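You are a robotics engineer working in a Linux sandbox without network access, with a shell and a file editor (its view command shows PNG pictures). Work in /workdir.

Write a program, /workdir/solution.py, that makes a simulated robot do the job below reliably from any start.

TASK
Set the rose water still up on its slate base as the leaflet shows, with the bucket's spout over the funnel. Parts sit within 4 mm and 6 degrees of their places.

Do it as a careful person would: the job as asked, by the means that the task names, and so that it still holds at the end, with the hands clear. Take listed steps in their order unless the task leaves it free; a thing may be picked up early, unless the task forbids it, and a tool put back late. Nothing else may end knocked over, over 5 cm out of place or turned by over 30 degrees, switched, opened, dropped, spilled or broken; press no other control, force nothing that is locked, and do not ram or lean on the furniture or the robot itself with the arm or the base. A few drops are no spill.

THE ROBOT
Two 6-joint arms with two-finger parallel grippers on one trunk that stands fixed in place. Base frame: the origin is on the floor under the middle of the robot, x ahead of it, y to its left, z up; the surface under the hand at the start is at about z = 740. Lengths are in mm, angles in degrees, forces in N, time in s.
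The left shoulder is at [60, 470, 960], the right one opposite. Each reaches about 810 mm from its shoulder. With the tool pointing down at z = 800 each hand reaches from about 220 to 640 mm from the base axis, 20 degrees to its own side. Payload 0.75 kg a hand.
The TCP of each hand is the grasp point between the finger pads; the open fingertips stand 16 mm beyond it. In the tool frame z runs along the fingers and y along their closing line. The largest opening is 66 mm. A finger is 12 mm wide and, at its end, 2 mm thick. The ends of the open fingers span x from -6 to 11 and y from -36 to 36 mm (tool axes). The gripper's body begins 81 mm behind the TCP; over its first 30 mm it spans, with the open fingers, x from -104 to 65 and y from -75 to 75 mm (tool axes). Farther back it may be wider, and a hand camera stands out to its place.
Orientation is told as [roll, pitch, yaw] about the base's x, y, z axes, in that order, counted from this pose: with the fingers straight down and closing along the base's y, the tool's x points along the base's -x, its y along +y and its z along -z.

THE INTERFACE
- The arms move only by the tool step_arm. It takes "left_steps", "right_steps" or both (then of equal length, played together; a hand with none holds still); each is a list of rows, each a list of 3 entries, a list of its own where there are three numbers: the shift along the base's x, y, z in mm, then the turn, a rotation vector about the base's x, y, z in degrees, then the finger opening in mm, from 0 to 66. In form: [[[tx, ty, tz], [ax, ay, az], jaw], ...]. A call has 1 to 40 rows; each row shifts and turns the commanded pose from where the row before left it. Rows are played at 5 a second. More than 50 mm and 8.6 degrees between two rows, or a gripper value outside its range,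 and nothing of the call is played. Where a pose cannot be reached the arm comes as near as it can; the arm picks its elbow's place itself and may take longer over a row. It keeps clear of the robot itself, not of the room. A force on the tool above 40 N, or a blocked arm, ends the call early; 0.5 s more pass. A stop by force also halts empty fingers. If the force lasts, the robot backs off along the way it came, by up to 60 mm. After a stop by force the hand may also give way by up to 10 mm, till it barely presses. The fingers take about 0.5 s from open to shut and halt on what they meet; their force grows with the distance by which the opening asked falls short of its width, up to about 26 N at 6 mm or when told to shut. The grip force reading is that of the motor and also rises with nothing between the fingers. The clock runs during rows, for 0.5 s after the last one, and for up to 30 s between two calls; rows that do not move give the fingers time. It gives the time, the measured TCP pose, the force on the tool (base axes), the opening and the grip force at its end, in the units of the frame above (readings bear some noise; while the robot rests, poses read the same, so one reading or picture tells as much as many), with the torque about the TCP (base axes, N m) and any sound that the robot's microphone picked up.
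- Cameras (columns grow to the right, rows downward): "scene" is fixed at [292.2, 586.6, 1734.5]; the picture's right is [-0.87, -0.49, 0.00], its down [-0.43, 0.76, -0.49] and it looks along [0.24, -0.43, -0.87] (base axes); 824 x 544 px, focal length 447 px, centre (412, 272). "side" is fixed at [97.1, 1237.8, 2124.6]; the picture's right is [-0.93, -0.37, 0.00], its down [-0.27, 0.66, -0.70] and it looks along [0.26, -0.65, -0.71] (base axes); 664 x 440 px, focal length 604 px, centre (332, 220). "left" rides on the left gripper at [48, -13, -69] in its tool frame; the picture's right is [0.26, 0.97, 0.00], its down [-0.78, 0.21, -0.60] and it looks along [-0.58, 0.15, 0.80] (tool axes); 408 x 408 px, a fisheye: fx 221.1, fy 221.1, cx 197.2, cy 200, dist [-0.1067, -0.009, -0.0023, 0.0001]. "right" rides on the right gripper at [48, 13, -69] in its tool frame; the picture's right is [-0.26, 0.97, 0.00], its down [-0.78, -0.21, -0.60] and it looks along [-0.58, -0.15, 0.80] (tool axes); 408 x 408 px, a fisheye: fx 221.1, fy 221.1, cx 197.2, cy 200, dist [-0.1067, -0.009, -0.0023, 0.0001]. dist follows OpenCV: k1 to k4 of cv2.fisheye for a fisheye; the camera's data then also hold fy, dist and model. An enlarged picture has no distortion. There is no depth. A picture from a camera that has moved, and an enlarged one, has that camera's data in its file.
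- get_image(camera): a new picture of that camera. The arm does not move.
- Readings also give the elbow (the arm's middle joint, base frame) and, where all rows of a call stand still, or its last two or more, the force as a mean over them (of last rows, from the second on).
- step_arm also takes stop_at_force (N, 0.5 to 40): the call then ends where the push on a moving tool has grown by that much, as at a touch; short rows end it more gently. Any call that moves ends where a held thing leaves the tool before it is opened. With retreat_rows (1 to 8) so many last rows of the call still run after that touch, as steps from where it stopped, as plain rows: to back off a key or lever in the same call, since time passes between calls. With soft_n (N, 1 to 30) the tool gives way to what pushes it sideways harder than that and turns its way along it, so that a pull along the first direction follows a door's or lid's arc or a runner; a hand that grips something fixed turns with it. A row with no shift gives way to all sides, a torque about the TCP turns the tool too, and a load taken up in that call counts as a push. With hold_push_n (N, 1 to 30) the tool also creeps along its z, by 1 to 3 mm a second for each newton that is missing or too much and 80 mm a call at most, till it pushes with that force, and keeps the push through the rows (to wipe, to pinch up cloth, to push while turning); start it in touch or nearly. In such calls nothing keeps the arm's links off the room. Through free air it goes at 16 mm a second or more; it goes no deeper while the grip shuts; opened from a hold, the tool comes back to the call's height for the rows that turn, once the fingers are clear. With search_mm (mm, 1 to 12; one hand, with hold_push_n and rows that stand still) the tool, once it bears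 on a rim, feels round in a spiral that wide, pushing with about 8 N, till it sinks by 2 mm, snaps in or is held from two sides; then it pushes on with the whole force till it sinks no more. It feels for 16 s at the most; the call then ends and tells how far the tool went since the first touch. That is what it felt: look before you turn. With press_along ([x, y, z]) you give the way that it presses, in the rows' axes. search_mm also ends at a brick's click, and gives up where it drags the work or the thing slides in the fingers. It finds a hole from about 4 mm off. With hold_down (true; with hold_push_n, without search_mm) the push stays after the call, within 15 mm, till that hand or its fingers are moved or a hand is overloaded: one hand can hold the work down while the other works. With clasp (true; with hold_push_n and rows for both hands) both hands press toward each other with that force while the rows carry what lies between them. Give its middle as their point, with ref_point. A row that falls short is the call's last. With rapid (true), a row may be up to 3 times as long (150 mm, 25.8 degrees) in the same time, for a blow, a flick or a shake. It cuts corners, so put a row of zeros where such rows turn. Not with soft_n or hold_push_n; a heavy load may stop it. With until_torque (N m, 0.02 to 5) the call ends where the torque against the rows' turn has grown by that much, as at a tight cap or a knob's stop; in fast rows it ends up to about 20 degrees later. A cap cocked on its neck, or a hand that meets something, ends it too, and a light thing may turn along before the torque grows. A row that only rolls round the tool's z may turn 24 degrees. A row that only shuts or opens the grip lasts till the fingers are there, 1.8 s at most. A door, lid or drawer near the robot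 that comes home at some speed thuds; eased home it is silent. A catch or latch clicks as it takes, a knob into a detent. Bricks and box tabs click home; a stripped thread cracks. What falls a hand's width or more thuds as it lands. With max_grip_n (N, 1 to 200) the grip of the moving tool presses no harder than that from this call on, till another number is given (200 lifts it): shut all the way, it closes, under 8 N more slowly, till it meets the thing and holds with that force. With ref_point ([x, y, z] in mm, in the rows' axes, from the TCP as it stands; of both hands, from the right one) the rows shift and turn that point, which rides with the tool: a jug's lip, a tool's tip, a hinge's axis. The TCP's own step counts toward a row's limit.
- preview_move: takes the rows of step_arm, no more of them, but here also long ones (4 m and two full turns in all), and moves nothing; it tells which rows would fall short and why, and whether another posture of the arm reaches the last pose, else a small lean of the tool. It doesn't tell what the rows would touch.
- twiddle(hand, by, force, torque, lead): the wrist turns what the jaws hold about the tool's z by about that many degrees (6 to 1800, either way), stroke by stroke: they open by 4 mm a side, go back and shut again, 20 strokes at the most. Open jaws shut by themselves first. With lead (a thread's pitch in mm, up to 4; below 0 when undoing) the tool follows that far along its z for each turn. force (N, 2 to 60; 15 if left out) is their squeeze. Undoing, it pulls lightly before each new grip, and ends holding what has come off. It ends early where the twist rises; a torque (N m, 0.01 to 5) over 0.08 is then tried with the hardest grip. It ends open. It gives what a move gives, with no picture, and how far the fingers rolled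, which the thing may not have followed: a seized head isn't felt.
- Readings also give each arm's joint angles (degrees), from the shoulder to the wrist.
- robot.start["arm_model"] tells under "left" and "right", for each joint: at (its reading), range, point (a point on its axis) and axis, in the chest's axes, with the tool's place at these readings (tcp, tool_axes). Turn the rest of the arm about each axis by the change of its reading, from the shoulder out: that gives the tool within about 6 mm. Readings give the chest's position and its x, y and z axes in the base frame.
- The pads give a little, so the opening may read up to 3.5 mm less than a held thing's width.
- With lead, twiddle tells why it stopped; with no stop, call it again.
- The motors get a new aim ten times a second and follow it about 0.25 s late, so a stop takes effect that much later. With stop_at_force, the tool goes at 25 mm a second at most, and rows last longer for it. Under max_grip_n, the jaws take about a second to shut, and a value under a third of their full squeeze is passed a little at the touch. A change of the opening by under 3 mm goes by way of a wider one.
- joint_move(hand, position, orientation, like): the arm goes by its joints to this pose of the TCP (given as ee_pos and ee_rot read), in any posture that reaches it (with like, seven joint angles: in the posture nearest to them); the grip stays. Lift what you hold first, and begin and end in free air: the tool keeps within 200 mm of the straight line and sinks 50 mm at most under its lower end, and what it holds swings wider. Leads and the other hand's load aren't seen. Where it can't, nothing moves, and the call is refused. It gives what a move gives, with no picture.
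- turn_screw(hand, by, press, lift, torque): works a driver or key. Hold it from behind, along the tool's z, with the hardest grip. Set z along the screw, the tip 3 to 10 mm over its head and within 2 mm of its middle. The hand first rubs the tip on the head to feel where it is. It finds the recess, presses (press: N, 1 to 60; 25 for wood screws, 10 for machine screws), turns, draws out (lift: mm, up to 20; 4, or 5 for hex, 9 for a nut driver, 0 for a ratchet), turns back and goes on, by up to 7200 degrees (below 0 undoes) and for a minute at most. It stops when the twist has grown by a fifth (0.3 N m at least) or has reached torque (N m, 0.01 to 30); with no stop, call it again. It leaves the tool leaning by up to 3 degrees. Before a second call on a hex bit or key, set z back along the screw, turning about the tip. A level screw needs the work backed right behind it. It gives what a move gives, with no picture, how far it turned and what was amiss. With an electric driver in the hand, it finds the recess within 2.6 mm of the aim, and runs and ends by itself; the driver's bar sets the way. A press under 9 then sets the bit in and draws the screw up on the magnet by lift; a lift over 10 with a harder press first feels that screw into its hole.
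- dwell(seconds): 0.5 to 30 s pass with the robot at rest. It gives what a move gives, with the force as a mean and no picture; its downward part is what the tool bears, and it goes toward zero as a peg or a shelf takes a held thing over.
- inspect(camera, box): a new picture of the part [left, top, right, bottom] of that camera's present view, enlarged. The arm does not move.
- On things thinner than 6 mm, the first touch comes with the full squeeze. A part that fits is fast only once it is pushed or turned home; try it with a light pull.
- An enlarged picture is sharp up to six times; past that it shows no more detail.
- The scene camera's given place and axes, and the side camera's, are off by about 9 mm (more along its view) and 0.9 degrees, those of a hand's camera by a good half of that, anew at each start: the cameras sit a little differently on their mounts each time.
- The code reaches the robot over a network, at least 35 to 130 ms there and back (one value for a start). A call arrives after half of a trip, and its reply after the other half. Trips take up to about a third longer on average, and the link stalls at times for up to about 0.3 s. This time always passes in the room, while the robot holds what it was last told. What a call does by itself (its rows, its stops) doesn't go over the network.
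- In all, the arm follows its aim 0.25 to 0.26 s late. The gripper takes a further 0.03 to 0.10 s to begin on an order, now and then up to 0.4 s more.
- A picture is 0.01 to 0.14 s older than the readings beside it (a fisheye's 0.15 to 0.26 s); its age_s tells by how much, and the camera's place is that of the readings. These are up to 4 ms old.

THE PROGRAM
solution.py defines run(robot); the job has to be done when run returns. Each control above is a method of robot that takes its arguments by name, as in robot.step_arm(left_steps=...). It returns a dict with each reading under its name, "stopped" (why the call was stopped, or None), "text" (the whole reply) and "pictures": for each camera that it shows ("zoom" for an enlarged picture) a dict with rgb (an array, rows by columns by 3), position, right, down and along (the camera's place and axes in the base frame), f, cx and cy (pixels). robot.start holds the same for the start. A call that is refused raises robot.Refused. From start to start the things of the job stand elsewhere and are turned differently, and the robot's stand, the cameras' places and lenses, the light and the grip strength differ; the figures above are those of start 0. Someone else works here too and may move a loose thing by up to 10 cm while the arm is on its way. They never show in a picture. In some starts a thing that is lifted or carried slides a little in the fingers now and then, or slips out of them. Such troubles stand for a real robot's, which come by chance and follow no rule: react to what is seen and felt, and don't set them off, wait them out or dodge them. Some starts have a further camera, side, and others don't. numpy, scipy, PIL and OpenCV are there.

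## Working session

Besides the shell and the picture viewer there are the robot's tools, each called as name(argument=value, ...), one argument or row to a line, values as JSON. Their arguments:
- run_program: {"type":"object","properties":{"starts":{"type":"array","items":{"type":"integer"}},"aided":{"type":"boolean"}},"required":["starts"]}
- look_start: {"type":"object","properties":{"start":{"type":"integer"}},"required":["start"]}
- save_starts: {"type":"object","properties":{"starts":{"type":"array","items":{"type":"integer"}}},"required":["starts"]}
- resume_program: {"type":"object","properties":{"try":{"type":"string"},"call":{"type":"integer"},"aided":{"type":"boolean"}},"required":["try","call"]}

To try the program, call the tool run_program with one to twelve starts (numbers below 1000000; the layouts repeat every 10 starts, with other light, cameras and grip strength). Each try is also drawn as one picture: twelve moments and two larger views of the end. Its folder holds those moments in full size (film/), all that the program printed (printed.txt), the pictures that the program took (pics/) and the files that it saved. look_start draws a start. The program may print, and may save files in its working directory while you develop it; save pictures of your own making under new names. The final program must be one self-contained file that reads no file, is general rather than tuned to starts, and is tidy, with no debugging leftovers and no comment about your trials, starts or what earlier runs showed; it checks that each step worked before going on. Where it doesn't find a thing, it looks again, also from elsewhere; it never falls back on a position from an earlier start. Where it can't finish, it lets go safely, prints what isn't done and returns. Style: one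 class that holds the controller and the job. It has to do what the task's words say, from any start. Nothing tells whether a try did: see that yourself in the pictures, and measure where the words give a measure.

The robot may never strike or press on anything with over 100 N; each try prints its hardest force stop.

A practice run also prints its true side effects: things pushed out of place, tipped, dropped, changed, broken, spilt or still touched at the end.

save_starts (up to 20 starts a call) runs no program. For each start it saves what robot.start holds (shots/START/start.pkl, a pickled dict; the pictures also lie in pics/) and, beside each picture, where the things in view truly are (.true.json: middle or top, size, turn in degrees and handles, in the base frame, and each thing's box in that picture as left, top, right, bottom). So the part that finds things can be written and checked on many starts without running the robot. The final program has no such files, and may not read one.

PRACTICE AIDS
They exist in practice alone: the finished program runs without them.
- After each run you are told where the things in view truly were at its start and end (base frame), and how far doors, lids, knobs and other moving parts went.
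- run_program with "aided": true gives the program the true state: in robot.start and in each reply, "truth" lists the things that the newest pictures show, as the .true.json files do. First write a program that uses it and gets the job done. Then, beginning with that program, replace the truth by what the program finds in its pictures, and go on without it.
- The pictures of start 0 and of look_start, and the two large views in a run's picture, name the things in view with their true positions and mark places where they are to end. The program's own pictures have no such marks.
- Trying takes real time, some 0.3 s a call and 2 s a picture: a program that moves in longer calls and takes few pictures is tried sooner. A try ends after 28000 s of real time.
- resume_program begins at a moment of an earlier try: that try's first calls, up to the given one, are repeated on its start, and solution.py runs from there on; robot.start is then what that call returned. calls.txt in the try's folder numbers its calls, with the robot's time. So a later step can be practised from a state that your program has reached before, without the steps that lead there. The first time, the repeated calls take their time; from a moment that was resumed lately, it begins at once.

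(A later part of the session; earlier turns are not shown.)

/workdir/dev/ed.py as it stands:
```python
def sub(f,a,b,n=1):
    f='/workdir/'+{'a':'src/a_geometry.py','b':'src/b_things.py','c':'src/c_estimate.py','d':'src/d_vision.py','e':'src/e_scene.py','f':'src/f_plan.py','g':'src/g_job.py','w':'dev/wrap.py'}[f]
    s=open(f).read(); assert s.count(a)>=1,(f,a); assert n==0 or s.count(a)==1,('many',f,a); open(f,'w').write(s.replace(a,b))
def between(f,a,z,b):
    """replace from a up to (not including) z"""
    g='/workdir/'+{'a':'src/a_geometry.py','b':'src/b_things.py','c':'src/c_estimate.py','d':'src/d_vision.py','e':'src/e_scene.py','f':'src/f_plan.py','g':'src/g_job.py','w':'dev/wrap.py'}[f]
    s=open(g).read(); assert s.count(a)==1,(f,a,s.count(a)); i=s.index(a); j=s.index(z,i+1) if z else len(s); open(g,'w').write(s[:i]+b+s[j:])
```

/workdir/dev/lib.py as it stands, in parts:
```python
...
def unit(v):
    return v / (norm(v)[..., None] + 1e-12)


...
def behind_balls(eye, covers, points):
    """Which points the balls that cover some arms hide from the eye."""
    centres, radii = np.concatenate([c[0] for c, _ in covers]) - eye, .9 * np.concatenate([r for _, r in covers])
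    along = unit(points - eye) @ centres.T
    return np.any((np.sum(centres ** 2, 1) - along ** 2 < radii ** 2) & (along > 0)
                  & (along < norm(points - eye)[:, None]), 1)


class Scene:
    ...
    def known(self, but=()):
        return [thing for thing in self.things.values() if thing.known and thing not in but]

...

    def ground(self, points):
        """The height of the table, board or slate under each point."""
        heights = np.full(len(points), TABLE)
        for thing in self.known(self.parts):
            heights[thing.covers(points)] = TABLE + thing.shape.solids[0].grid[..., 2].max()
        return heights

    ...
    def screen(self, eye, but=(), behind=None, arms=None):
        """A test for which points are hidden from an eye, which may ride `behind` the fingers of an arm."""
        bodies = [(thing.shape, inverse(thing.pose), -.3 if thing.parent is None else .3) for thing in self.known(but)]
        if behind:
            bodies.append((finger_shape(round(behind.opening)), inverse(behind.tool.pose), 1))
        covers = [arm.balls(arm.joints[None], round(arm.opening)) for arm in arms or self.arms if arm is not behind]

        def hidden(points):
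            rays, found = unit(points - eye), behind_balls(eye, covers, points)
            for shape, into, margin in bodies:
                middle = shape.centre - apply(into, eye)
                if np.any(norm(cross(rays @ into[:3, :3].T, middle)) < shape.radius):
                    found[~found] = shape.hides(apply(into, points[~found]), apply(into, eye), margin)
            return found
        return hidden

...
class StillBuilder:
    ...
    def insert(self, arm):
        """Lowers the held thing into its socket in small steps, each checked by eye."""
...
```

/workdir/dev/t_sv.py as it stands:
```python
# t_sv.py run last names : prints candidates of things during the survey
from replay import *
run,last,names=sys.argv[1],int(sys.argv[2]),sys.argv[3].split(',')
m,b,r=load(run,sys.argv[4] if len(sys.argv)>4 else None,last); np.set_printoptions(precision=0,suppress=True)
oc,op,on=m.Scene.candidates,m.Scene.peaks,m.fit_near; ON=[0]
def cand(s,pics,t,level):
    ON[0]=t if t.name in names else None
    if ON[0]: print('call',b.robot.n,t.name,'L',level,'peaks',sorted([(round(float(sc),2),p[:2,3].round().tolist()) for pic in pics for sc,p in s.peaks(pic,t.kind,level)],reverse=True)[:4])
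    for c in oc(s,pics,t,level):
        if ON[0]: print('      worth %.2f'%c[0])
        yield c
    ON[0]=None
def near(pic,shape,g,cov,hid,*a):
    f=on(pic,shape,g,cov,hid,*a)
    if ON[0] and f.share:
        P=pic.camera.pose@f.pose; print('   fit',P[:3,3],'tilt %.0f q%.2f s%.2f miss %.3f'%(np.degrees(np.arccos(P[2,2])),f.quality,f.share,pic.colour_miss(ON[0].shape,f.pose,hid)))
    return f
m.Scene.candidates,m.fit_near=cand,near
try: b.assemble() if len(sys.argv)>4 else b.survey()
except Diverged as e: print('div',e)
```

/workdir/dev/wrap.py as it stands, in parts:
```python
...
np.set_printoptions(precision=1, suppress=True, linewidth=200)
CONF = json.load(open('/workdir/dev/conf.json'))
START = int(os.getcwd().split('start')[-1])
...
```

```bash
cd /workdir; cat src/f_plan.py; sed -n 1,110p src/d_vision.py
```

```text
# -------------------------------------------------------------------- planning

FAR = 30.0                                          # gaps wider than this count as free air
LIFT, BACK, HOVER = 32.0, 45.0, 25.0                # straight ways: off the table, along the fingers, over a socket
STRIDE = np.array([500, 500, 400, 120, 200, 80])    # what a radian of each joint counts as in a way's length
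PLATFORM_EDGE, PLATFORM_TOP, ROOM_SIDE = 200, 850, 780
LAMP_SIDE = 440                                     # free width from the cooler board's middle toward the floor lamp


class Grip:
    """A way to pinch a thing: the hand's poses in the thing's frame, one for each side it may come from.

    The fingertips go `beyond` the site and lean by `tilt` from its axis. A `tight` grip is for
    cramped or far places: it opens less, comes in more from above and makes do with less room.
    """

    def __init__(self, kind, number, beyond, tilt, tight):
        self.site, self.width = kind.grips[number]
        self.tilt, self.opening = tilt, min(OPEN, round(self.width + (12 if tight else 16)))
        self.rise, self.least = (2.0, -1.0) if tight else (0.0, 0.0)
        self.tools = self.site @ SPINS @ frame(turn(-EY * tilt) @ DOWN) @ shift((-2.7, 0, beyond - 16))
        self.cost = 1.2 * number + .3 * (8 - beyond) + 3 * tight
        self.free = np.full(AZIMUTHS, True) if tight else np.arange(AZIMUTHS) % 2 == 0
        for opening, back, gap in [(self.width + 3, 0, .2)] + [(self.opening, back, 2) for back in (0, 10, 25)]:
            balls, tools = hand_balls(opening, 0), self.backed(self.tools[:AZIMUTHS if kind.keyed else 1], back)
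            centres = balls[:, :3] @ tools[:, :3, :3].transpose(0, 2, 1) + tools[:, None, :3, 3]
            gaps = kind.shape.distance(centres.reshape(-1, 3)).reshape(len(tools), -1) - balls[:, 3]
            self.free &= (gaps[:, :FINGER_BALLS].min(1) > gap) & (gaps[:, FINGER_BALLS:].min(1) > 5)

    def backed(self, tools, distance):
        """Hand poses drawn back along the way in."""
        tools = tools.copy()
        tools[..., :3, 3] += distance * unit(self.rise * EZ - tools[..., :3, 2])
        return tools


@lru_cache(None)
def grips_for(kind, tight):
    """All ways to pinch a kind of thing; a slender one lying flat leaves room for the fingers' very ends alone."""
    grips = []
    for tilt in np.array(range(-135, 136, 5) if tight else range(-180, 180, 15)) * DEG:
        depths = [8, 4] + [max(2.5 - 5 * abs(np.cos(tilt)), 0)] * int(kind.slender and abs(np.cos(tilt)) < .8)
        grips += [Grip(kind, number, beyond, tilt, tight) for number in range(len(kind.grips)) for beyond in depths]
    return [grip for grip in grips if grip.free.any()]


class Planner:
    """Chooses grips, places and ways that keep clear of all that the scene holds."""

    def __init__(self, scene):
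        self.scene, self.floor = scene, TABLE + 180
        self.chance, self.eyes, self.open = np.random.default_rng(0), [], set()

    def gaps(self, centres, radii, but):
        """How far each ball is from the nearest thing, up to FAR."""
        x, y, z = centres.transpose(2, 0, 1)
        floor, board = np.where(x > PLATFORM_EDGE, self.floor, TABLE), self.scene.things["cooler board"]
        gaps = np.min([z - floor, np.maximum(x - PLATFORM_EDGE, z - PLATFORM_TOP), ROOM_SIDE - np.abs(y)], 0)
        if board.known:
            gaps = np.minimum(gaps, np.maximum(PLATFORM_EDGE - x, y - board.centre[1] + LAMP_SIDE))
        gaps, radii = np.minimum(gaps - radii, FAR), np.broadcast_to(radii, gaps.shape)
        for thing in self.scene.known(but):
            near = np.nonzero(norm(centres - thing.centre) - radii < thing.shape.radius + FAR)
            points = apply(inverse(thing.pose), centres[near])
            close = norm(np.maximum(np.abs(points - thing.shape.centre) - thing.shape.half, 0)) - radii[near] < FAR
            if close.any():
                near, doubt = tuple(index[close] for index in near), 2 * max(0, thing.kind.rough - 1)
                gaps[near] = np.minimum(gaps[near], thing.shape.distance(points[close]) - radii[near] - doubt)
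        return gaps

    def room(self, arm, joints, opening, but=()):
        """For each posture, by how much the arm is farther from things and from itself than it must be."""
        centres, radii = arm.balls(joints, opening)
        margins = np.r_[np.full(FINGER_BALLS, 2.0), np.full(len(radii) - FINGER_BALLS - ARM_BALLS, 7), [15] * ARM_BALLS]
        hand, own = slice(FINGER_BALLS - 6, -ARM_BALLS - 3), slice(1 - ARM_BALLS, None)
        apart = norm(centres[:, hand, None] - centres[:, None, own]) - radii[hand, None] - radii[own]
        return np.where(apart.min((1, 2)) > -6, self.gaps(centres, radii + margins, but).min(1), -FAR)

    def rate(self, arm, tools, grip, thing, lift, leeway=0.0):
        """How well the hand can come to each pose, and lift the thing from it; -inf if it cannot."""
        joints, least = arm.solve(tools), grip.least - leeway
        left, scores = np.flatnonzero(in_range(joints, -leeway * DEG)), np.full(len(tools), -np.inf)
        room, spare = np.full(len(tools), 6.0), np.full(len(tools), 14.0)
        for poses, opening in ((tools, grip.opening), (grip.backed(tools, BACK), grip.opening),
                               (shift(EZ * lift) @ tools, grip.width), (tools, grip.width),
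                               (grip.backed(tools, BACK / 2), grip.opening)):
            if len(left):
                postures = arm.solve(poses[left])
                spare[left] = np.minimum(spare[left], np.minimum(postures - LOWEST, HIGHEST - postures).min(1) / DEG)
                keep = (spare[left] > 3 + 3 * grip.least - leeway) & (np.abs(postures - joints[left]).max(1) < 40 * DEG)
                left, postures = left[keep], postures[keep]
            if len(left):
                room[left] = np.minimum(room[left], self.room(arm, postures, opening, [thing]))
                left = left[room[left] > least]
        scores[left] = room[left] + .35 * spare[left] - np.abs(joints[left]) @ [0, 0, 0, 1, 0, .5]
        return scores

    def rate_grips(self, grips, thing, pose, lift, wanted=True):
        """The same for each arm, grip and side, on the thing at a pose; also gives the hand's poses."""
        if not thing.kind.keyed:
            pose = pose @ frame(turn(EZ * np.arctan2(pose[2, 1], pose[2, 0])))
        tools, scores = pose @ np.array([grip.tools for grip in grips]), np.full((2, len(grips), AZIMUTHS), -np.inf)
        for width, grip in {grip.width: grip for grip in grips}.items():
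            alike = np.array([one.free & (one.width == width) for one in grips])
            for arm, own, some in zip(self.scene.arms, scores, np.broadcast_to(wanted & alike, scores.shape)):
                if some.any():
                    own[some] = self.rate(arm, tools[some], grip, thing, lift)
        weight = cross(apply(pose, thing.shape.centre) - apply(pose, np.array([one.site[:3, 3] for one in grips])), EZ)
        return scores - .12 * np.abs(np.sum(weight[:, None] * tools[..., :3, 1], -1)), tools

    def rate_goal(self, grips, thing, goal, lift, wanted=True):
        """How well each arm, grip and side serves to put the thing at the goal, turned as it may be."""
        if thing.kind.keyed:
            return np.max([self.rate_grips(grips, thing, goal @ spin, lift, wanted)[0] for spin in thing.kind.turns], 0)
        rows = np.any(np.atleast_3d(wanted), 2, keepdims=True)
        return self.rate_grips(grips, thing, goal, lift, rows)[0].max(2, keepdims=True)

    def choose_grip(self, grips, thing, pose, ends):
        """The best (score, arm, grip, hand pose) to take the thing from a pose, given each grip's worth at the end."""
        scores, tools = self.rate_grips(grips, thing, pose, LIFT, np.isfinite(ends))
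        slant = np.abs(np.array([grip.tools for grip in grips])[..., 2, 0] + .45)
        scores += ends - [[grip.cost] for grip in grips] - slant
        for tool in thing.tried:
            scores -= 3 * (np.sum(tools[..., :3, :3] * tool[:3, :3], (2, 3)) > 2.75)
        arm, row, side = best = np.unravel_index(np.argmax(scores), scores.shape)
        return (scores[best], self.scene.arms[arm], grips[row], tools[row, side]) if np.isfinite(scores[best]) else None

    def choose_turn(self, arm, goal, lift):
        """How the goal is best turned about its axis for the thing as it now lies in the hand, or None."""
        thing = arm.held
        tools = goal @ thing.kind.turns @ inverse(thing.local)
        scores = self.rate(arm, tools, arm.grip, thing, lift, 2) - .002 * norm(STRIDE * (arm.solve(tools) - arm.joints))
        return thing.kind.turns[np.argmax(scores)] if np.isfinite(scores.max()) else None

    @staticmethod
    def attitudes(thing):
        """How a thing may be put down on its way: upright, or as it now lies, or from upside down on its side."""
        lying = [] if thing.pose[2, 2] > .9 else [thing.pose] if thing.pose[2, 2] > -.75 else thing.kind.rests(1)[:1]
        return [np.eye(3)] + [pose[:3, :3] for pose in lying]

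    def free_spots(self, thing, rotation=np.eye(3)):
        """Poses for the thing in an attitude on free table or board, the roomiest first."""
        kind, places = thing.kind, grid_of(range(350, 661, 20), range(-480, 481, 20), TABLE)
        spins = SPINS[::6] if rotation[2, 2] < 1 else SPINS[:AZIMUTHS // kind.fold:6] if kind.keyed else SPINS[:1]
        rest = frame(rotation, np.r_[-rotation[:2] @ kind.core.centre, -np.min(kind.shape.point @ rotation[2])])
        places[:, 2] = self.scene.ground(places)
        others = np.vstack([apply(other.pose, other.kind.skin)[:, :2] for other in self.scene.known([thing])])
        free = cdist(places[:, :2], others).min(1) - kind.core.half[:2].max()
        free[places[:, 2] > TABLE + BOARD] = 0
        worth = np.minimum(free, 50) - .15 * norm(places[:, :2] - [450, 0])
        for _ in range(14):
            best = np.argmax(np.where(free > 10, worth, -np.inf))
            if free[best] > 10:
                free[norm(places - places[best]) < 55] = 0
                for spot in shift(places[best]) @ spins @ rest:
                    if cdist(apply(spot, kind.skin)[:, :2], others).min() > 10:
                        yield spot

    def stopovers(self, thing, grips, rotation):
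        """Free spots that the thing can be taken to, each with the best grip for that."""
        usable = np.isfinite(self.rate_grips(grips, thing, thing.pose, LIFT)[0])
        for spot in self.free_spots(thing, rotation) if usable.any() else ():
            first = self.choose_grip(grips, thing, thing.pose, self.rate_goal(grips, thing, spot, HOVER, usable))
            if first:
                yield spot, first

    def plan(self, thing):
        """(arm, grip, hand pose, stopover): how to take the thing to its seat, or else to a stopover, or None.

        Where no stopover leads straight to the seat, it is the one that offers most grips from the thing's top.
        """
        kind, seat, options, found = thing.kind, self.scene.seat(thing), [], []
        for tight in (False, True):
            grips = grips_for(kind, tight)
            options.append((grips, self.rate_goal(grips, thing, seat, kind.depth + HOVER)))
            direct = self.choose_grip(grips, thing, thing.pose, options[-1][1])
            if direct:
                return *direct[1:], None
        ways, usual = [option for option in options if np.isfinite(option[1]).any()], options[0][0]
        for rotation in self.attitudes(thing) if ways else ():
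            for grips, _ in options:
                for spot, first in islice(self.stopovers(thing, grips, rotation), 16):
                    onward = self.choose_grip(ways[0][0], thing, spot, ways[0][1])
                    if onward:
                        worth = onward[0] - .3 * len(found)
                    else:
                        counts = np.isfinite(self.rate_grips(usual, thing, spot, LIFT)[0]).sum((0, 2))
                        worth = np.sqrt(counts @ [max(0, np.cos(grip.tilt)) for grip in usual])
                    found.append((bool(onward), worth + first[0], *first[1:], spot))
                    if sum(one[0] for one in found) >= 4:
                        break
                if any(one[0] for one in found):
                    return max(found, key=lambda one: one[:2])[2:]
        return max(found, key=lambda one: one[1])[2:] if found else None

    def is_open(self, thing, moves, plenty=1):
        """Whether grips enough will reach a thing when its turn comes, if some parts are moved to other poses."""
        with self.scene.foreseen(thing, moves):
            return any(np.isfinite(self.rate_grips(grips_for(thing.kind, tight), thing, thing.pose, LIFT)[0]).sum()
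                       >= plenty * enough for tight, enough in ((False, 2), (True, 20)))

    def set_aside(self, part, thing):
        """The move that takes a part to a spot where the thing, which may be that part, will be open; or None."""
        for rotation in self.attitudes(part):
            for tight in (False, True):
                for spot, first in islice(self.stopovers(part, grips_for(part.kind, tight), rotation), 8):
                    if self.is_open(thing, {part: spot}, 3 if part is thing else .5):
                        return part, *first[1:], spot
        return None

    def next_move(self, thing):
        """(part, arm, grip, hand pose, stopover) for what is to be moved now that it is the thing's turn, or None.

        That is the thing itself, unless a later part lies on it, would be walled in by the still, or is in its way.
        """
        if (top := self.scene.topmost(thing)) is not thing:
            return self.set_aside(top, top)
        later = [part for part in self.scene.parts_after(thing) if part.known and not part.seated]
        for part in [part for part in later if part not in self.open]:
            if self.is_open(part, {}):
                self.open.add(part)
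            elif move := self.set_aside(part, part):
                return move
        if plan := self.plan(thing):
            return thing, *plan
        for part in later if not self.is_open(thing, {}, .5) else ():
            if norm(part.centre - thing.centre) < 250 and self.is_open(thing, {part: shift(-1000 * EZ)}, .5):
                if move := self.set_aside(part, thing):
                    return move
        return None

    def way_room(self, arm, joints, opening):
        """The room on a way: for the arm, for what it holds, and from the other arm."""
        room, (centres, radii) = self.room(arm, joints, opening, [arm.held]), arm.balls(joints, opening)
        centres, radii = centres[:, FINGER_BALLS - 12:], radii[FINGER_BALLS - 12:]
        if arm.held:
            tools, points = arm.true_links(joints)[2], apply(arm.held.local, thin_out(arm.held.kind.skin, 16))
            load = points @ tools[:, :3, :3].transpose(0, 2, 1) + tools[:, None, :3, 3]
            room = np.minimum(room, self.gaps(load, 8.0, [arm.held]).min(1))
            centres, radii = np.concatenate([centres, load], 1), np.r_[radii, np.full(len(points), 8)]
        other = self.scene.other(arm)
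        theirs, sizes = other.balls(other.joints[None], OPEN)
        apart = (cdist(centres.reshape(-1, 3), theirs[0]) - sizes).min(1).reshape(len(joints), -1) - radii
        return np.minimum(room, apart.min(1) - 25)

    def route(self, arm, goal, opening, berth, tipping):
        """Postures that lead the arm to a posture by straight joint moves, or None.

        The way keeps a berth where its ends allow, and tips what is held by no more than `tipping` beyond them.
        """
        ends = np.array([arm.joints, goal])
        tools, slack = arm.true_links(ends)[2], self.way_room(arm, ends, opening) - 1
        whole = twist_between(*tools, tools[0, :3, 3])
        poses = [shift(EZ * lift) @ nudge(tools[0], share * whole, tools[0, :3, 3]) @ shift(-EZ * back)
                 for share in (0, .33, .67, 1) for lift, back in ((0, 50), (50, 0), (60, 60), (130, 0), (210, 0))]
        random = ends[0] + self.chance.uniform(-.1, 1.1, (60, 1)) * (ends[1] - ends[0]) \
            + self.chance.normal((0, -.35, 0, 0, .2, 0), (.2, .2, .25, .2, .3, .3), (60, 6))
        nodes = np.vstack([arm.solve(np.array(poses)), random])
        nodes = nodes[in_range(nodes)]
        nodes = np.vstack([ends, nodes[self.way_room(arm, nodes, opening) > berth]])

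        def lean(joints):
            return np.arccos(np.clip(arm.true_links(joints)[2][:, 2, :3] @ arm.held.local[:3, 2], -1, 1))

        def is_free(a, b):
            joints = np.linspace(nodes[a], nodes[b], int(lengths[a, b] / 14) + 3)
            need = np.minimum(np.min(slack + .008 * berth * cdist(joints * STRIDE, ends * STRIDE), 1), berth)
            return np.all(self.way_room(arm, joints, opening) > need) and not (
                arm.held and lean(joints).max() > lean(ends).max() + tipping)

        lengths, proven = cdist(nodes * STRIDE, nodes * STRIDE) + 30, set()
        for _ in range(300):
            before, path = dijkstra(lengths, indices=0, return_predecessors=True)[1], [1]
            while path[0] > 0:
                path.insert(0, before[path[0]])
            if path[0] < 0:
                break
            for a, b in zip(path, path[1:]):
                if (a, b) not in proven and not is_free(a, b):
                    lengths[a, b] = lengths[b, a] = 0
                    break
                proven.add((a, b))
            else:
                return nodes[path]
        return None

    def viewpoint(self, arm, points, distance, but=()):
        """A posture from which the hand's camera sees the points clearly and unlike before, or None."""
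        scene, target = self.scene, points.mean(0)
        window = unit(np.array([-.3, .07 * arm.side, .95]))
        angles = self.chance.uniform((-180, 5, -100), (180, 60, 100), (600, 3)) * DEG * [1, -1, 1]
        turns = about("ZYZ", angles) @ DOWN @ swing(window, EZ)
        sights = turns @ window
        eyes = target - distance * self.chance.uniform(.85, 1.4, (len(sights), 1)) * sights
        joints = arm.solve(frames(turns, eyes - turns @ arm.camera.local[:3, 3]))
        worth = -.001 * norm(STRIDE * (joints - arm.joints)) - .3 * np.abs(joints[:, 3]) - .005 * norm(eyes - target)
        for eye in self.eyes[-8:]:
            worth -= 2 * np.exp(-norm(eyes - eye) / (.4 * distance))
        usable = np.flatnonzero(in_range(joints, 5 * DEG))
        usable = usable[self.room(arm, joints[usable], OPEN) > 15] if len(usable) else usable
        usable, points = usable[np.argsort(-worth[usable])[:12]], points[::1 + len(points) // 40]
        if not len(usable):
            return None
        hidden = [scene.screen(eye, but, arms=[scene.other(arm)])(points).mean() for eye in eyes[usable]]
        best = usable[np.argmax(worth[usable] - 4 * np.array(hidden))]
        self.eyes.append(eyes[best])
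        return joints[best]

    def rest_posture(self, arm):
        """The folded posture that hides least of the table from the fixed cameras."""
        scene, places = self.scene, grid_of(range(320, 720, 50), range(-550, 551, 50), TABLE + 30)
        postures = np.array([[waist * arm.side, -28, 122, 0, 72, 0] for waist in (-78, -45, -20, 0)]) * DEG

        def hiding(posture):
            covers = [arm.balls(posture[None], OPEN)]
            return sum(behind_balls(scene.cameras[name].pose[:3, 3], covers, places).mean() * weight
                       for name, weight in zip(scene.fixed, (1, .5)))
        return min(postures, key=hiding)


# ---------------------------------------------------------------------- vision
# Poses in this section are in the camera's frame; twists are in its axes, about the shape's centre.

BINS = 8


class Picture:
    """An undistorted picture, the camera node that took it, and the patch of table to search in it."""

    def __init__(self, data, camera, patch=None):
        self.camera, self.patch = camera, patch
        self.f, self.middle = data["f"], np.array([data["cx"], data["cy"]])
        self.rgb = np.ascontiguousarray(data["rgb"])
        self.size = np.array(self.rgb.shape[1::-1])
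        colours = self.rgb.astype("f4")
        grey = colours.mean(2, keepdims=True)
        self.tones = cv2.GaussianBlur(np.concatenate([grey, 1.7 * (colours - grey)], 2), (0, 0), .6)
        self.made, self.explained = {}, set()

    def pixels(self, points):
        return self.f * points[..., :2] / np.maximum(points[..., 2:], 1) + self.middle

    def shows(self, points, margin=3):
        pixels = self.pixels(points)
        return np.all((pixels > margin) & (pixels < self.size - margin), -1) & (points[..., 2] > 20)

    @cached_property
    def edges(self):
        """For each of BINS directions, how clearly each pixel lies on an edge across it, from 0 to 127."""
        smooth = cv2.GaussianBlur(self.tones, (0, 0), .7)
        dx, dy = (cv2.Sobel(smooth, -1, *order, scale=1 / 8) for order in ((1, 0), (0, 1)))
        light = (smooth[..., 0] + 12) ** -2
        xx, xy, yy = (np.einsum("ijk,ijk->ij", a, b) * light for a, b in ((dx, dx), (dx, dy), (dy, dy)))
        power = xx + yy
        gain = 127 / .4 / (power + max(.015 ** 2, 9 * float(np.median(power[::4, ::4]))))
        return [(np.maximum((xx - yy) * cos + 2 * xy * sin - .6 * power, 0) * gain).astype("u1")
                for cos, sin in np.transpose(circle(BINS)).tolist()]

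    def erase(self, mask):
        """Leaves the edges under the mask out of all later searches."""
        self.edges, self.made = [edge * ~mask for edge in self.edges], {}

    def edge_maps(self, blur):
        """For each direction, stacked, how near an edge across it is, less what is usual around."""
        if blur not in self.made:
            maps = []
            for edge in self.edges:
                near = cv2.GaussianBlur(cv2.dilate(edge, np.ones((blur + 1, blur + 1))), (0, 0), .7 * blur)
                usual = cv2.blur(near, (8 * blur + 9,) * 2)
                maps.append(np.pad(cv2.addWeighted(near, 1, usual, -.7, 0, dtype=cv2.CV_8S), 1))
            self.made[blur] = np.vstack(maps)
        return self.made[blur]

    def agreement(self, x, y, normals, blur):
        """For each column of pixel places, how well edges with these normals, one to a row, are met there."""
        (height, width), maps = self.rgb.shape[:2], self.edge_maps(blur)
        bins = (np.round(np.arctan2(normals[:, 1], normals[:, 0]) / np.pi * BINS) % BINS).astype("i4")
        index = (np.clip(y, -1, height) + 1).astype("i4") * (width + 2) + (np.clip(x, -1, width) + 1).astype("i4")
        return maps.take(index + bins[:, None] * (height + 2) * (width + 2)).sum(0, "i4") / (127 * len(x))

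    def busy(self, points, radius):
        """Whether there are edges enough around each point for a thing of this radius."""
        reach = radius * self.f / np.median(points[:, 2])
        total = cv2.boxFilter((np.max(self.edges, 0) > 50).astype("f4"), -1, (int(2 * reach) + 1,) * 2, normalize=False)
        x, y = np.clip(self.pixels(points), 0, self.size - 1).astype(int).T
        return total[y, x] > 8 * reach

    def crossings(self, pixels, normals, reach):
        """Along each normal, the offsets at which an edge crosses it squarely, and how clear each is."""
        offsets = np.arange(-np.ceil(reach) - 1, np.ceil(reach) + 1.1, .5)
        line, along = pixels[:, None] + offsets[:, None] * normals[:, None] - .5, normals[:, None, ::-1] * [1, -1]
        strips = [cv2.remap(self.tones, (line + side * along).astype("f4"), None, cv2.INTER_LINEAR,
                            borderMode=cv2.BORDER_REPLICATE) for side in (-1.5, 0, 1.5)]
        mean = sum(strips) / 3
        slope, skewed = norm(mean[:, 2:] - mean[:, :-2]), norm(strips[2] - strips[0])[:, 2:-2] / 3
        before, here, after = slope[:, :-2], slope[:, 1:-1], slope[:, 2:]
        between = np.clip(.25 * (after - before) / (2 * here - after - before + 1e-6), -.3, .3)
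        contrast = here / (mean[:, 2:-2, 0] + 12)
        clear = (here >= after) & (here > before)
        clear = clear * contrast ** 2 / (contrast ** 2 + .035 ** 2) * np.exp(-.5 * (skewed / (.35 * here + .3)) ** 2)
        best = np.argsort(-clear, 1)[:, :6]
        return np.take_along_axis(offsets[2:-2] + between, best, 1), np.take_along_axis(clear, best, 1)

    def colour_miss(self, shape, pose, hidden):
        """How far the hues at the shape's place are from its own."""
        eye, misses = inverse(pose)[:3, 3], [0.0]
        for colour, points, normals in shape.patches:
            points = points[np.sum(unit(eye - points) * normals, 1) > .25]
            points = apply(pose, points[~shape.hides(points, eye, -.3)])
            points = points[self.shows(points) & ~hidden(points)]
            if len(points) >= 8:
                seen = self.rgb[tuple(self.pixels(points).astype(int).T[::-1])] + 6.0
                hue, own = np.median(seen / seen.sum(1, keepdims=True), 0) - 1 / 3, colour - 1 / 3
                misses.append(norm(hue - own * np.clip(hue @ own / (own @ own), .75, 1.45)))
        return max(misses)


class Outline:
    """The edges that a shape at some pose draws in a picture."""

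    def __init__(self, picture, shape, pose, hidden, count):
        index, outer, share = shape.contour(inverse(pose)[:3, 3], count,
                                            hidden and (lambda points: picture.shows(apply(pose, points))))
        points, pieces = apply(pose, shape.point[index]), shape.piece[index] @ pose[:3, :3].T
        keep = ~hidden(points) if hidden and len(points) else np.ones(len(points), bool)
        self.share, self.centre = share * keep.sum() / max(len(keep), 1), apply(pose, shape.centre)
        self.points, self.outer, self.pixels = points[keep], outer[keep], picture.pixels(points[keep])
        self.normals = unit(picture.pixels(self.points + .1 * pieces[keep]) - self.pixels)[:, ::-1] * [1, -1]
```

```bash
cd /workdir; cp -r src bak/src_023; cd dev; export OMP_NUM_THREADS=1 OPENBLAS_NUM_THREADS=1
cat > /tmp/e1.py <<'E'
import sys; sys.path.insert(0,'/workdir/dev')
from ed import *
sub('e','''    def ground(self, points):
''','''    def ground(self, points, but=()):
''')
sub('e','''        for thing in self.known(self.parts):
            heights''','''        for thing in self.known([*self.parts, *but]):
            heights''')
sub('e','''        """A test for which points are hidden from an eye, which may ride `behind` the fingers of an arm."""
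''','''        """A test for which points are hidden from an eye, which may ride `behind` the fingers of an arm.

        A point that is believed under the ground counts as seen where its ray meets the ground.
        """
''')
sub('e','''            rays, found = unit(points - eye), behind_balls(eye, covers, points)
''','''            rays, found = unit(points - eye), behind_balls(eye, covers, points)
            sunk = np.maximum(self.ground(points, but) - points[:, 2], 0)
            points = points - rays * (sunk / np.maximum(-rays[:, 2], .2))[:, None]
''')
E
python /tmp/e1.py; cd /workdir; cat src/*.py > dev/lib.py; cd dev
(python t_sv.py 023_start125 24 sieve > /tmp/a.txt 2>&1 &
python t_sv.py 023_start131 12 sieve,basket > /tmp/b.txt 2>&1 &
python t_sv.py 023_start121 12 sieve > /tmp/c.txt 2>&1 & wait); for f in a b c; do echo == $f; cut -c1-170 /tmp/$f.txt | grep -i -A0 -E 'sieve|basket|fit|worth|div' | head -50; done; nproc
```

```text
== a
call 11 sieve L 0 peaks [(0.49, [476.0, 280.0]), (0.46, [371.0, 0.0]), (0.41, [576.0, 117.0]), (0.41, [537.0, -607.0])]
   fit [479. 277. 743.] tilt 1 q0.67 s1.00 miss 0.088
      worth 1.92
   fit [370.  -2. 738.] tilt 3 q0.54 s1.00 miss 0.132
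   fit [ 536. -605.  741.] tilt 4 q0.40 s1.00 miss 0.101
   fit [575. 117. 749.] tilt 11 q0.39 s1.00 miss 0.168
div (25, 'inspect')
== b
call 11 sieve L 0 peaks [(0.51, [449.0, 241.0]), (0.46, [636.0, 60.0]), (0.39, [681.0, 355.0]), (0.38, [732.0, -340.0])]
   fit [449. 241. 748.] tilt 2 q0.66 s1.00 miss 0.050
      worth 2.07
   fit [636.  60. 737.] tilt 7 q0.44 s1.00 miss 0.121
   fit [686. 353. 734.] tilt 18 q0.47 s1.00 miss 0.004
      worth 1.35
   fit [ 730. -339.  741.] tilt 2 q0.51 s1.00 miss 0.212
call 11 basket L 0 peaks [(0.46, [618.0, 75.0]), (0.38, [440.0, 250.0]), (0.36, [705.0, -310.0]), (0.34, [368.0, 445.0])]
   fit [621.  71. 734.] tilt 2 q0.55 s1.00 miss 0.026
      worth 1.95
   fit [448. 243. 736.] tilt 9 q0.52 s1.00 miss 0.069
      worth 1.50
   fit [ 702. -309.  742.] tilt 5 q0.38 s1.00 miss 0.059
      worth 0.75
   fit [368. 446. 736.] tilt 6 q0.16 s1.00 miss 0.064
div (13, 'inspect')
== c
call 11 sieve L 0 peaks [(0.52, [446.0, 241.0]), (0.46, [633.0, 51.0]), (0.42, [425.0, -430.0]), (0.38, [702.0, -310.0])]
   fit [446. 239. 746.] tilt 1 q0.68 s1.00 miss 0.014
      worth 2.35
   fit [636.  45. 731.] tilt 0 q0.53 s1.00 miss 0.104
   fit [ 423. -430.  748.] tilt 5 q0.43 s1.00 miss 0.083
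      worth 0.73
   fit [ 702. -309.  741.] tilt 1 q0.28 s1.00 miss 0.187
div (13, 'inspect')
1
```

```bash
cd /workdir; sed -n 110,230p src/d_vision.py; cat dev/wrap.py
```

```text
        self.normals = unit(picture.pixels(self.points + .1 * pieces[keep]) - self.pixels)[:, ::-1] * [1, -1]
        self.scale = picture.f / self.points[:, 2]

    def motion(self, directions):
        """Pixels that each edge moves along its direction for each unit of a twist."""
        depth = -np.sum(directions * self.points[:, :2], 1) / self.points[:, 2]
        pull = np.c_[directions, depth] * self.scale[:, None]
        return np.c_[pull, cross(self.points - self.centre, pull)]


class Fit:
    """A shape's pose as one picture shows it, with how sure and how good that is."""

    def __init__(self, picture, shape, guess, covariance, hidden, pose):
        self.quality = self.share = 0.0
        pivot, stiffness = apply(guess, shape.centre), np.linalg.inv(covariance)
        for widths in ((2.5, 2.5, 2, 2, 1.5, 1.5), (1.5, 1.5, 1.2, 1, 1, 1), (1, .8, .7, .7, .7, .7)):
            outline = Outline(picture, shape, pose, hidden, 170)
            if len(outline.points) < 12:
                return
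            offsets, clear = picture.crossings(outline.pixels, outline.normals, 3 * widths[0] + 4)
            rows, twist = outline.motion(outline.normals), np.zeros(6)
            gone = lever(apply(pose, shape.centre) - pivot) @ twist_between(guess, pose, pivot)
            trust = np.where(outline.outer, 1, .6) / (.3 ** 2 + (.15 * outline.scale) ** 2)
            trust *= 40 * np.sqrt(outline.share) / len(trust)
            for width in widths:
                width = np.hypot(width, .15 * outline.scale)[:, None]
                misses = offsets - (rows @ twist)[:, None]
                chances = clear * np.exp(-.5 * (misses / width) ** 2)
                met = chances.sum(1)
                weighted = rows.T * trust * met / (met + .15)
                self.information = weighted @ rows
                self.pull = weighted @ (np.sum(chances * misses, 1) / (met + 1e-9))
                step = np.linalg.solve(self.information + stiffness, self.pull - stiffness @ (gone + twist))
                twist, self.pull = twist + step, self.pull - self.information @ step
            pose = nudge(pose, twist, outline.centre)
        misses = (offsets - (rows @ twist)[:, None]) / (1.2 * width)
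        found = [np.max(clear * np.exp(-.5 * (misses - aside) ** 2), 1).mean() for aside in (0, -5, -3.5, 3.5, 5)]
        self.quality = (found[0] - np.mean(found[1:])) / (1 - np.mean(found[1:])) / shape.clarity
        self.pose, self.share = pose, outline.share


def fit_near(picture, shape, guess, covariance, hidden, tries=2):
    """The best fit of the shape among the poses that the covariance allows around the guess."""
    outline = Outline(picture, shape, guess, hidden, 60)
    poses, chance = [guess], np.random.default_rng(0)
    if len(outline.points) >= 12:
        root = np.linalg.cholesky(covariance)
        across, down = ((outline.motion(0 * outline.normals + axis) @ root).astype("f4") for axis in np.eye(2))
        sway = np.sqrt(np.mean(np.sum(across ** 2 + down ** 2, 1)) / 2)
        if sway > 1.5:
            blur = 2 if sway < 25 else 4
            x, y = outline.pixels.T[..., None].astype("f4")
            sideways = (outline.motion(outline.normals) @ root).astype("f4")
            values, axes = np.linalg.eigh(sideways.T @ sideways / len(x))
            draws = 1.2 * chance.standard_normal((int(np.clip(12 * sway ** 2, 400, 6000)), 6), "f4")
            for stride in (4, 3, 2, 1.5, 1, 0):
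                scores = picture.agreement(x + across @ draws.T, y + down @ draws.T, outline.normals, blur)
                draws, best = draws[np.argsort(.004 * np.sum(draws ** 2, 1) - scores)[:500]], []
                while len(draws) and len(best) < 12:
                    best.append(draws[0])
                    draws = draws[((draws - draws[0]) @ axes) ** 2 @ values > blur ** 2]
                jitter = axes * np.minimum(.3 * stride * blur / np.sqrt(np.abs(values) + 1e-9), .2 * stride)
                draws = np.vstack([best, np.repeat(best, 50, 0)
                                   + chance.standard_normal((50 * len(best), 6), "f4") @ jitter.T]).astype("f4")
            poses = [nudge(guess, root @ draw, outline.centre) for draw in best[:tries]] + poses * int(sway < 4)
    return max((Fit(picture, shape, guess, covariance, hidden, pose) for pose in poses), key=lambda fit: fit.quality)


def detail_seen(picture, kind, pose, hidden):
    """How much of a thing's detail, such as a spout, is seen at a pose, less how much of it is missed."""
    back = inverse(pose)
    outline = Outline(picture, kind.detail, pose,
                      lambda points: kind.core.hides(apply(back, points), back[:3, 3], -.3), 30)
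    if len(outline.points) < 4:
        return 0
    scale = outline.scale.mean()
    width, size = np.hypot(1, .8 * scale), norm(np.ptp(outline.pixels, axis=0)) / scale / (2 * kind.detail.radius)
    offsets, clear = picture.crossings(outline.pixels, outline.normals, 2.5 * width)
    met = np.max(clear * np.exp(-.5 * (offsets / width) ** 2), 1)
    return size * outline.share * np.mean((met - .35) * ~hidden(outline.points))


def best_spin(picture, kind, pose):
    """The turn about its own axis at which a thing's edges beyond its core are best met, and how well."""
    spins, scores = turns_about_z(np.arange(0, 360 / kind.fold, 180 if kind.core_fold else 6)), []
    for spin in spins:
        outline = Outline(picture, kind.shape, pose @ spin, None, 100)
        off = kind.core.distance(apply(inverse(pose @ spin), outline.points)) > 1
        x, y = outline.pixels[off].T[..., None]
        scores.append(off.mean() * picture.agreement(x, y, outline.normals[off], 2)[0] if off.any() else 0)
    return max(scores), spins[np.argmax(scores)]


def scan(picture, shape, rests, places):
    """Slides the shape over the places (x, y, z) in each rest pose; gives each place's best score and pose."""
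    eye, view = picture.camera.pose[:3, 3], inverse(picture.camera.pose)
    scores, best = np.full(len(places), -1.0), np.zeros(len(places), int)
    sights = unit(places - eye)[:, :2]
    cells = np.floor((sights - sights.min(0)) / .3) @ [1, 100]
    blur, count = (2, 30) if shape.radius < 100 else (4, 50)
    for cell in np.unique(cells):
        group = np.flatnonzero(cells == cell)
        middle = places[group].mean(0)
        steps = (places[group] - middle) @ view[:3, :3].T
        steps = np.c_[steps[:, :2] * picture.f + steps[:, 2:] * picture.middle, steps[:, 2]].T.astype("f4", "C")
        for number, rest in enumerate(rests):
            facing = unit(eye - places[group]) @ rest[:3, :3] @ shape.front >= .25 * norm(shape.front)
            if not facing.any():
                continue
            outline = Outline(picture, shape, view @ shift(middle) @ rest, None, count)
            points = (np.c_[outline.pixels, np.ones(len(outline.pixels))] * outline.points[:, 2:]).T.astype("f4")
            for first in range(0, len(group), 2000):
                x, y, z = steps[:, None, first:first + 2000] + points[..., None]
                score, some = picture.agreement(x / z, y / z, outline.normals, blur), group[first:first + 2000]
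                better = (score > scores[some]) & facing[first:first + 2000]
                scores[some[better]], best[some[better]] = score[better], number
    return scores, best


# ---- dev wrapper
import os, sys, types, pickle, time, json, glob, traceback
np.set_printoptions(precision=1, suppress=True, linewidth=200)
CONF = json.load(open('/workdir/dev/conf.json'))
START = int(os.getcwd().split('start')[-1])
LOG = open('log.txt', 'w', buffering=1)
T0 = time.time(); REC = open('rec.pkl', 'wb')
def log(*a): print('%4.0f/%3.0f' % (time.time() - T0, time.process_time()), *a, file=LOG)
KINDS = list_kinds(); list_kinds = lambda: KINDS
class Pk(pickle.Pickler):
    def persistent_id(s, o):
        if isinstance(o, Kind): return ('k', KINDS.index(o))
        if isinstance(o, Shape): return ('s', [k.shape for k in KINDS].index(o))
        if isinstance(o, Spy): return ('r', 0)
class Upk(pickle.Unpickler):
    def persistent_load(s, p): return KINDS[p[1]] if p[0] == 'k' else KINDS[p[1]].shape if p[0] == 's' else s.robot
    def find_class(s, m, n): return globals()[n] if n in globals() and not m.startswith(('numpy', 'scipy')) else super().find_class(m, n)
class Spy:
    def __init__(s, r): s.r, s.start, s.Refused, s.n = r, r.start, r.Refused, 0
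    def __getattr__(s, name):
        def call(**k):
            s.n += 1
            try: rep = getattr(s.r, name)(**k)
            except s.Refused as e: log('REFUSED', name, e); raise
            REC.write(pickle.dumps((s.n, name, k, {a: ({c: {x: y for x, y in p.items() if x != 'rgb'} for c, p in b.items()} if a == 'pictures' else b) for a, b in rep.items() if a != 'text'}))); REC.flush()
            if name in ('step_arm', 'joint_move'):
                h = k.get('hand') or ('left' if 'left_steps' in k else 'right'); rows = k.get(h + '_steps', [])
                log(f'#{s.n} {h[0]} rows {len(rows)} pos', np.array(rep[h + '_ee_pos']), 'F', np.array(rep[h + '_ft_force']), 'w', rep[h + '_grip_width'], rep['stopped'] or '', [l for l in rep.get('text', '').split('\n') if 'ound' in l or 'heard' in l] or '')
            return rep
        return call
CUR = dict(pic=None, im=None, name='', line='')
def flush_pic():
    if CUR['im'] is not None: cv2.imwrite(f"ov/{CUR['name']}.jpg", CUR['im']); log('  ' + CUR['name'], CUR['line'])
    CUR.update(pic=None, im=None, line='')
def mark(pic, fit, ok):
    if CUR['pic'] is not pic:
        flush_pic(); CUR.update(pic=pic, im=pic.rgb[:, :, ::-1].copy(), name=pic.tag)
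    if fit is not None and hasattr(fit, 'outline'):
        for a, b in fit.outline.pixels.astype(int):
            if 0 <= a < pic.size[0] and 0 <= b < pic.size[1]: CUR['im'][b, a] = (0, 255, 0) if ok else (0, 0, 255)
_track, _fingers, _near, _take, _surprise, LAST = Scene.track, Scene.find_fingers, fit_near, Scene.take_in, Filter.surprise, {}
def fit_near(*a):
    f = LAST['fit'] = _near(*a)
    if hasattr(f, 'pose'): f.outline = Outline(a[0], a[1], f.pose, a[4], 170)
    return f
def surprise(s, *a):
    x = _surprise(s, *a); LAST.setdefault('x', x); return x
def take_in(s, t, pic, fit):
    LAST.pop('x', 0); ok = _take(s, t, pic, fit); fit.surprise = LAST['x']
    if ok: t.quality = fit.quality
    return ok
Filter.surprise, Scene.take_in = surprise, take_in
def track(s, pic, t, *a):
    LAST['fit'] = None; was = t.centre; ok = _track(s, pic, t, *a); f = LAST['fit']
    mark(pic, f, ok)
    if f is not None: CUR['line'] += ' | %s %s q%.2f s%.2f' % (t.name[:7], {True: '+', False: '-', None: '?'}[ok], f.quality, f.share) + (' x%.0f d%.1f' % (f.surprise, norm(t.centre - was)) if hasattr(f, 'surprise') else '')
    return ok
def fingers(s, pic, arm):
    ok = _fingers(s, pic, arm); f = LAST['fit']; mark(pic, f, ok); CUR['line'] += ' fingers q%.2f cam %s' % (f.quality, arm.camera.local[:3, 3]); return ok
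Scene.track, Scene.find_fingers = track, fingers
def _init(s, text): Exception.__init__(s, text); flush_pic(); log('>> TROUBLE', text)
Trouble.__init__ = _init
_disc = Scene.discover
def discover(s, pics, things, level, bar):
    for t in _disc(s, pics, things, level, bar):
        text = f'found {t.name} L{level} {t.centre} tilt {np.degrees(np.arccos(t.pose[2, 2])):.0f} q{t.quality:.2f}'
        yield t
        flush_pic(); log('>>', text, '->', t.known, '%.2f' % t.quality)
Scene.discover = discover
def dkey(n):
    if 'board' in n: return n.replace(' parts', '')
    return next(k for k in ('slate', 'stand', 'pot', 'burner', 'wick holder', 'sieve', 'column', 'basket', 'dome', 'bottle', 'funnel', 'pillar', 'bucket', 'coil', 'pipe', '') if k in n)
class Dev(StillBuilder):
    def trace(s, text): flush_pic(); log('>>', text)
    def photograph(s, name, box, patch=None):
        p = super().photograph(name, box, patch); p.tag = '%04d_%s' % (s.robot.n, name); return p
    def save(s, tag):
        with open(f'ck_{tag}.pkl', 'wb') as f: Pk(f).dump((s.robot.n, s.__dict__))
        s.trace(f'CHECKPOINT {tag} call {s.robot.n}')
    def report(s):
        tr = {dkey(t['name']): t for f in glob.glob(f'/workdir/shots/{START % 10}/pics/*.true.json') for t in json.load(open(f))['things']}; out = []
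        for n, t in s.scene.things.items():
            if not t.known: out.append(n + ' MISSING'); continue
            if n not in tr: log(n, t.centre); continue
            P = apply(t.pose, t.shape.point); e = (P.min(0) + P.max(0)) / 2 - tr[n]['centre'] if tr[n]['tilt'] > 2 else t.centre - tr[n]['centre']
            tilt = np.degrees(np.arccos(t.pose[2, 2])); log(n, e, 'tilt %.0f/%.0f' % (tilt, tr[n]['tilt']))
            if norm(e) > 22 or abs(tilt - tr[n]['tilt']) > 6: out.append('%s %s t%.0f/%.0f' % (n, e, tilt, tr[n]['tilt']))
        print('survey %.0fs cpu %.0f' % (time.time() - T0, time.process_time()), out)
    def align(s, name):
        s.trace('ALIGN ' + name); super().align(name)
    def survey(s):
        if not getattr(s, 'surveyed', False): super().survey(); s.surveyed = True; s.report()
    def install(s, t):
        tag = t.name.split()[0]; k = s.__dict__.setdefault('cks', Counter()); k[tag] += 1
        s.save(tag + (str(k[tag]) if k[tag] > 1 else ''))
        if t.name == CONF.get('stop') or time.time() - T0 > CONF.get('limit', 1e9): raise KeyError('dev stop')
        super().install(t)
    def look_at_seat(s, name, t, *a):
        seen = super().look_at_seat(name, t, *a); o = s.scene.offset(t, s.scene.seat(t)); w = sys._getframe(1).f_locals.get('wanted')
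        s.trace(('check' if a else f'wanted {w:.1f}' if w is not None else 'far') + f' aside {o[0]:.1f} height {o[1]:.1f} lean {o[2] / DEG:.1f} seen {seen}'); return seen
    def check_still(s):
        super().check_still(); s.trace('STILL ' + ' '.join('%s %.1f/%.1f/%.1f' % (t.name[:4], *(np.array(s.scene.offset(t, s.scene.seat(t))) * [1, 1, 1 / DEG])) for t in s.scene.parts if t.seated))
    def pick(s, t, arm, grip, tool):
        s.trace(f'PICK {t.name} {arm.name} width {grip.width} tilt {grip.tilt / DEG:.0f} cost {grip.cost:.1f} at {t.centre} q {arm.solve(tool[None])[0] / DEG}')
        super().pick(t, arm, grip, tool)
        own = inverse(tool) @ s.planned; d = twist_between(own, t.local, apply(own, grip.site[:3, 3]))
        s.trace(f'in hand: shift {d[:3]} turn {d[3:] / DEG} width {arm.opening}')
_plan = Planner.next_move
def plan(s, t):
    r = _plan(s, t); Dev.planned = r and r[0].pose.copy(); log('planned', t.name, 'NOTHING' if r is None else (r[0].name, None if r[4] is None else r[4][:3, 3])); return r
Planner.next_move = plan
_ends = Scene.check_ends
def ends(s, pic, t, fit):
    was = t.pose; _ends(s, pic, t, fit); log('ends', t.name, 'q%.2f other %.2f' % (fit.quality, LAST['fit'].quality), 'FLIPPED' * int(was[:3, 2] @ t.pose[:3, 2] < 0)); LAST['fit'] = fit
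Scene.check_ends = ends
def patch(b):
    b.planner.__dict__.setdefault('open', set()); b.scene.__dict__.setdefault('misses', Counter())
    for t in b.scene.things.values(): t.__dict__.setdefault('hints', []); t.__dict__.setdefault('tried', [])
def run(robot):
    os.makedirs('ov', exist_ok=True); robot = Spy(robot)
    m = types.ModuleType(__name__); m.__dict__.update(globals()); sys.modules[__name__] = m
    if CONF.get('resume'):
        u = Upk(open(CONF['resume'] if isinstance(CONF['resume'], str) else CONF['resume'][str(START)], 'rb')); u.robot = robot; robot.n, d = u.load(); b = Dev.__new__(Dev); b.__dict__ = d
        patch(b)
    else: b = Dev(robot); pickle.dump(robot.start, open('start.pkl', 'wb'))
    try: b.run()
    except Exception: traceback.print_exc(limit=-3)
    flush_pic(); print('end %.0fs cpu %.0f calls %d seated' % (time.time() - T0, time.process_time(), robot.n), sum(t.seated for t in b.scene.parts))
```

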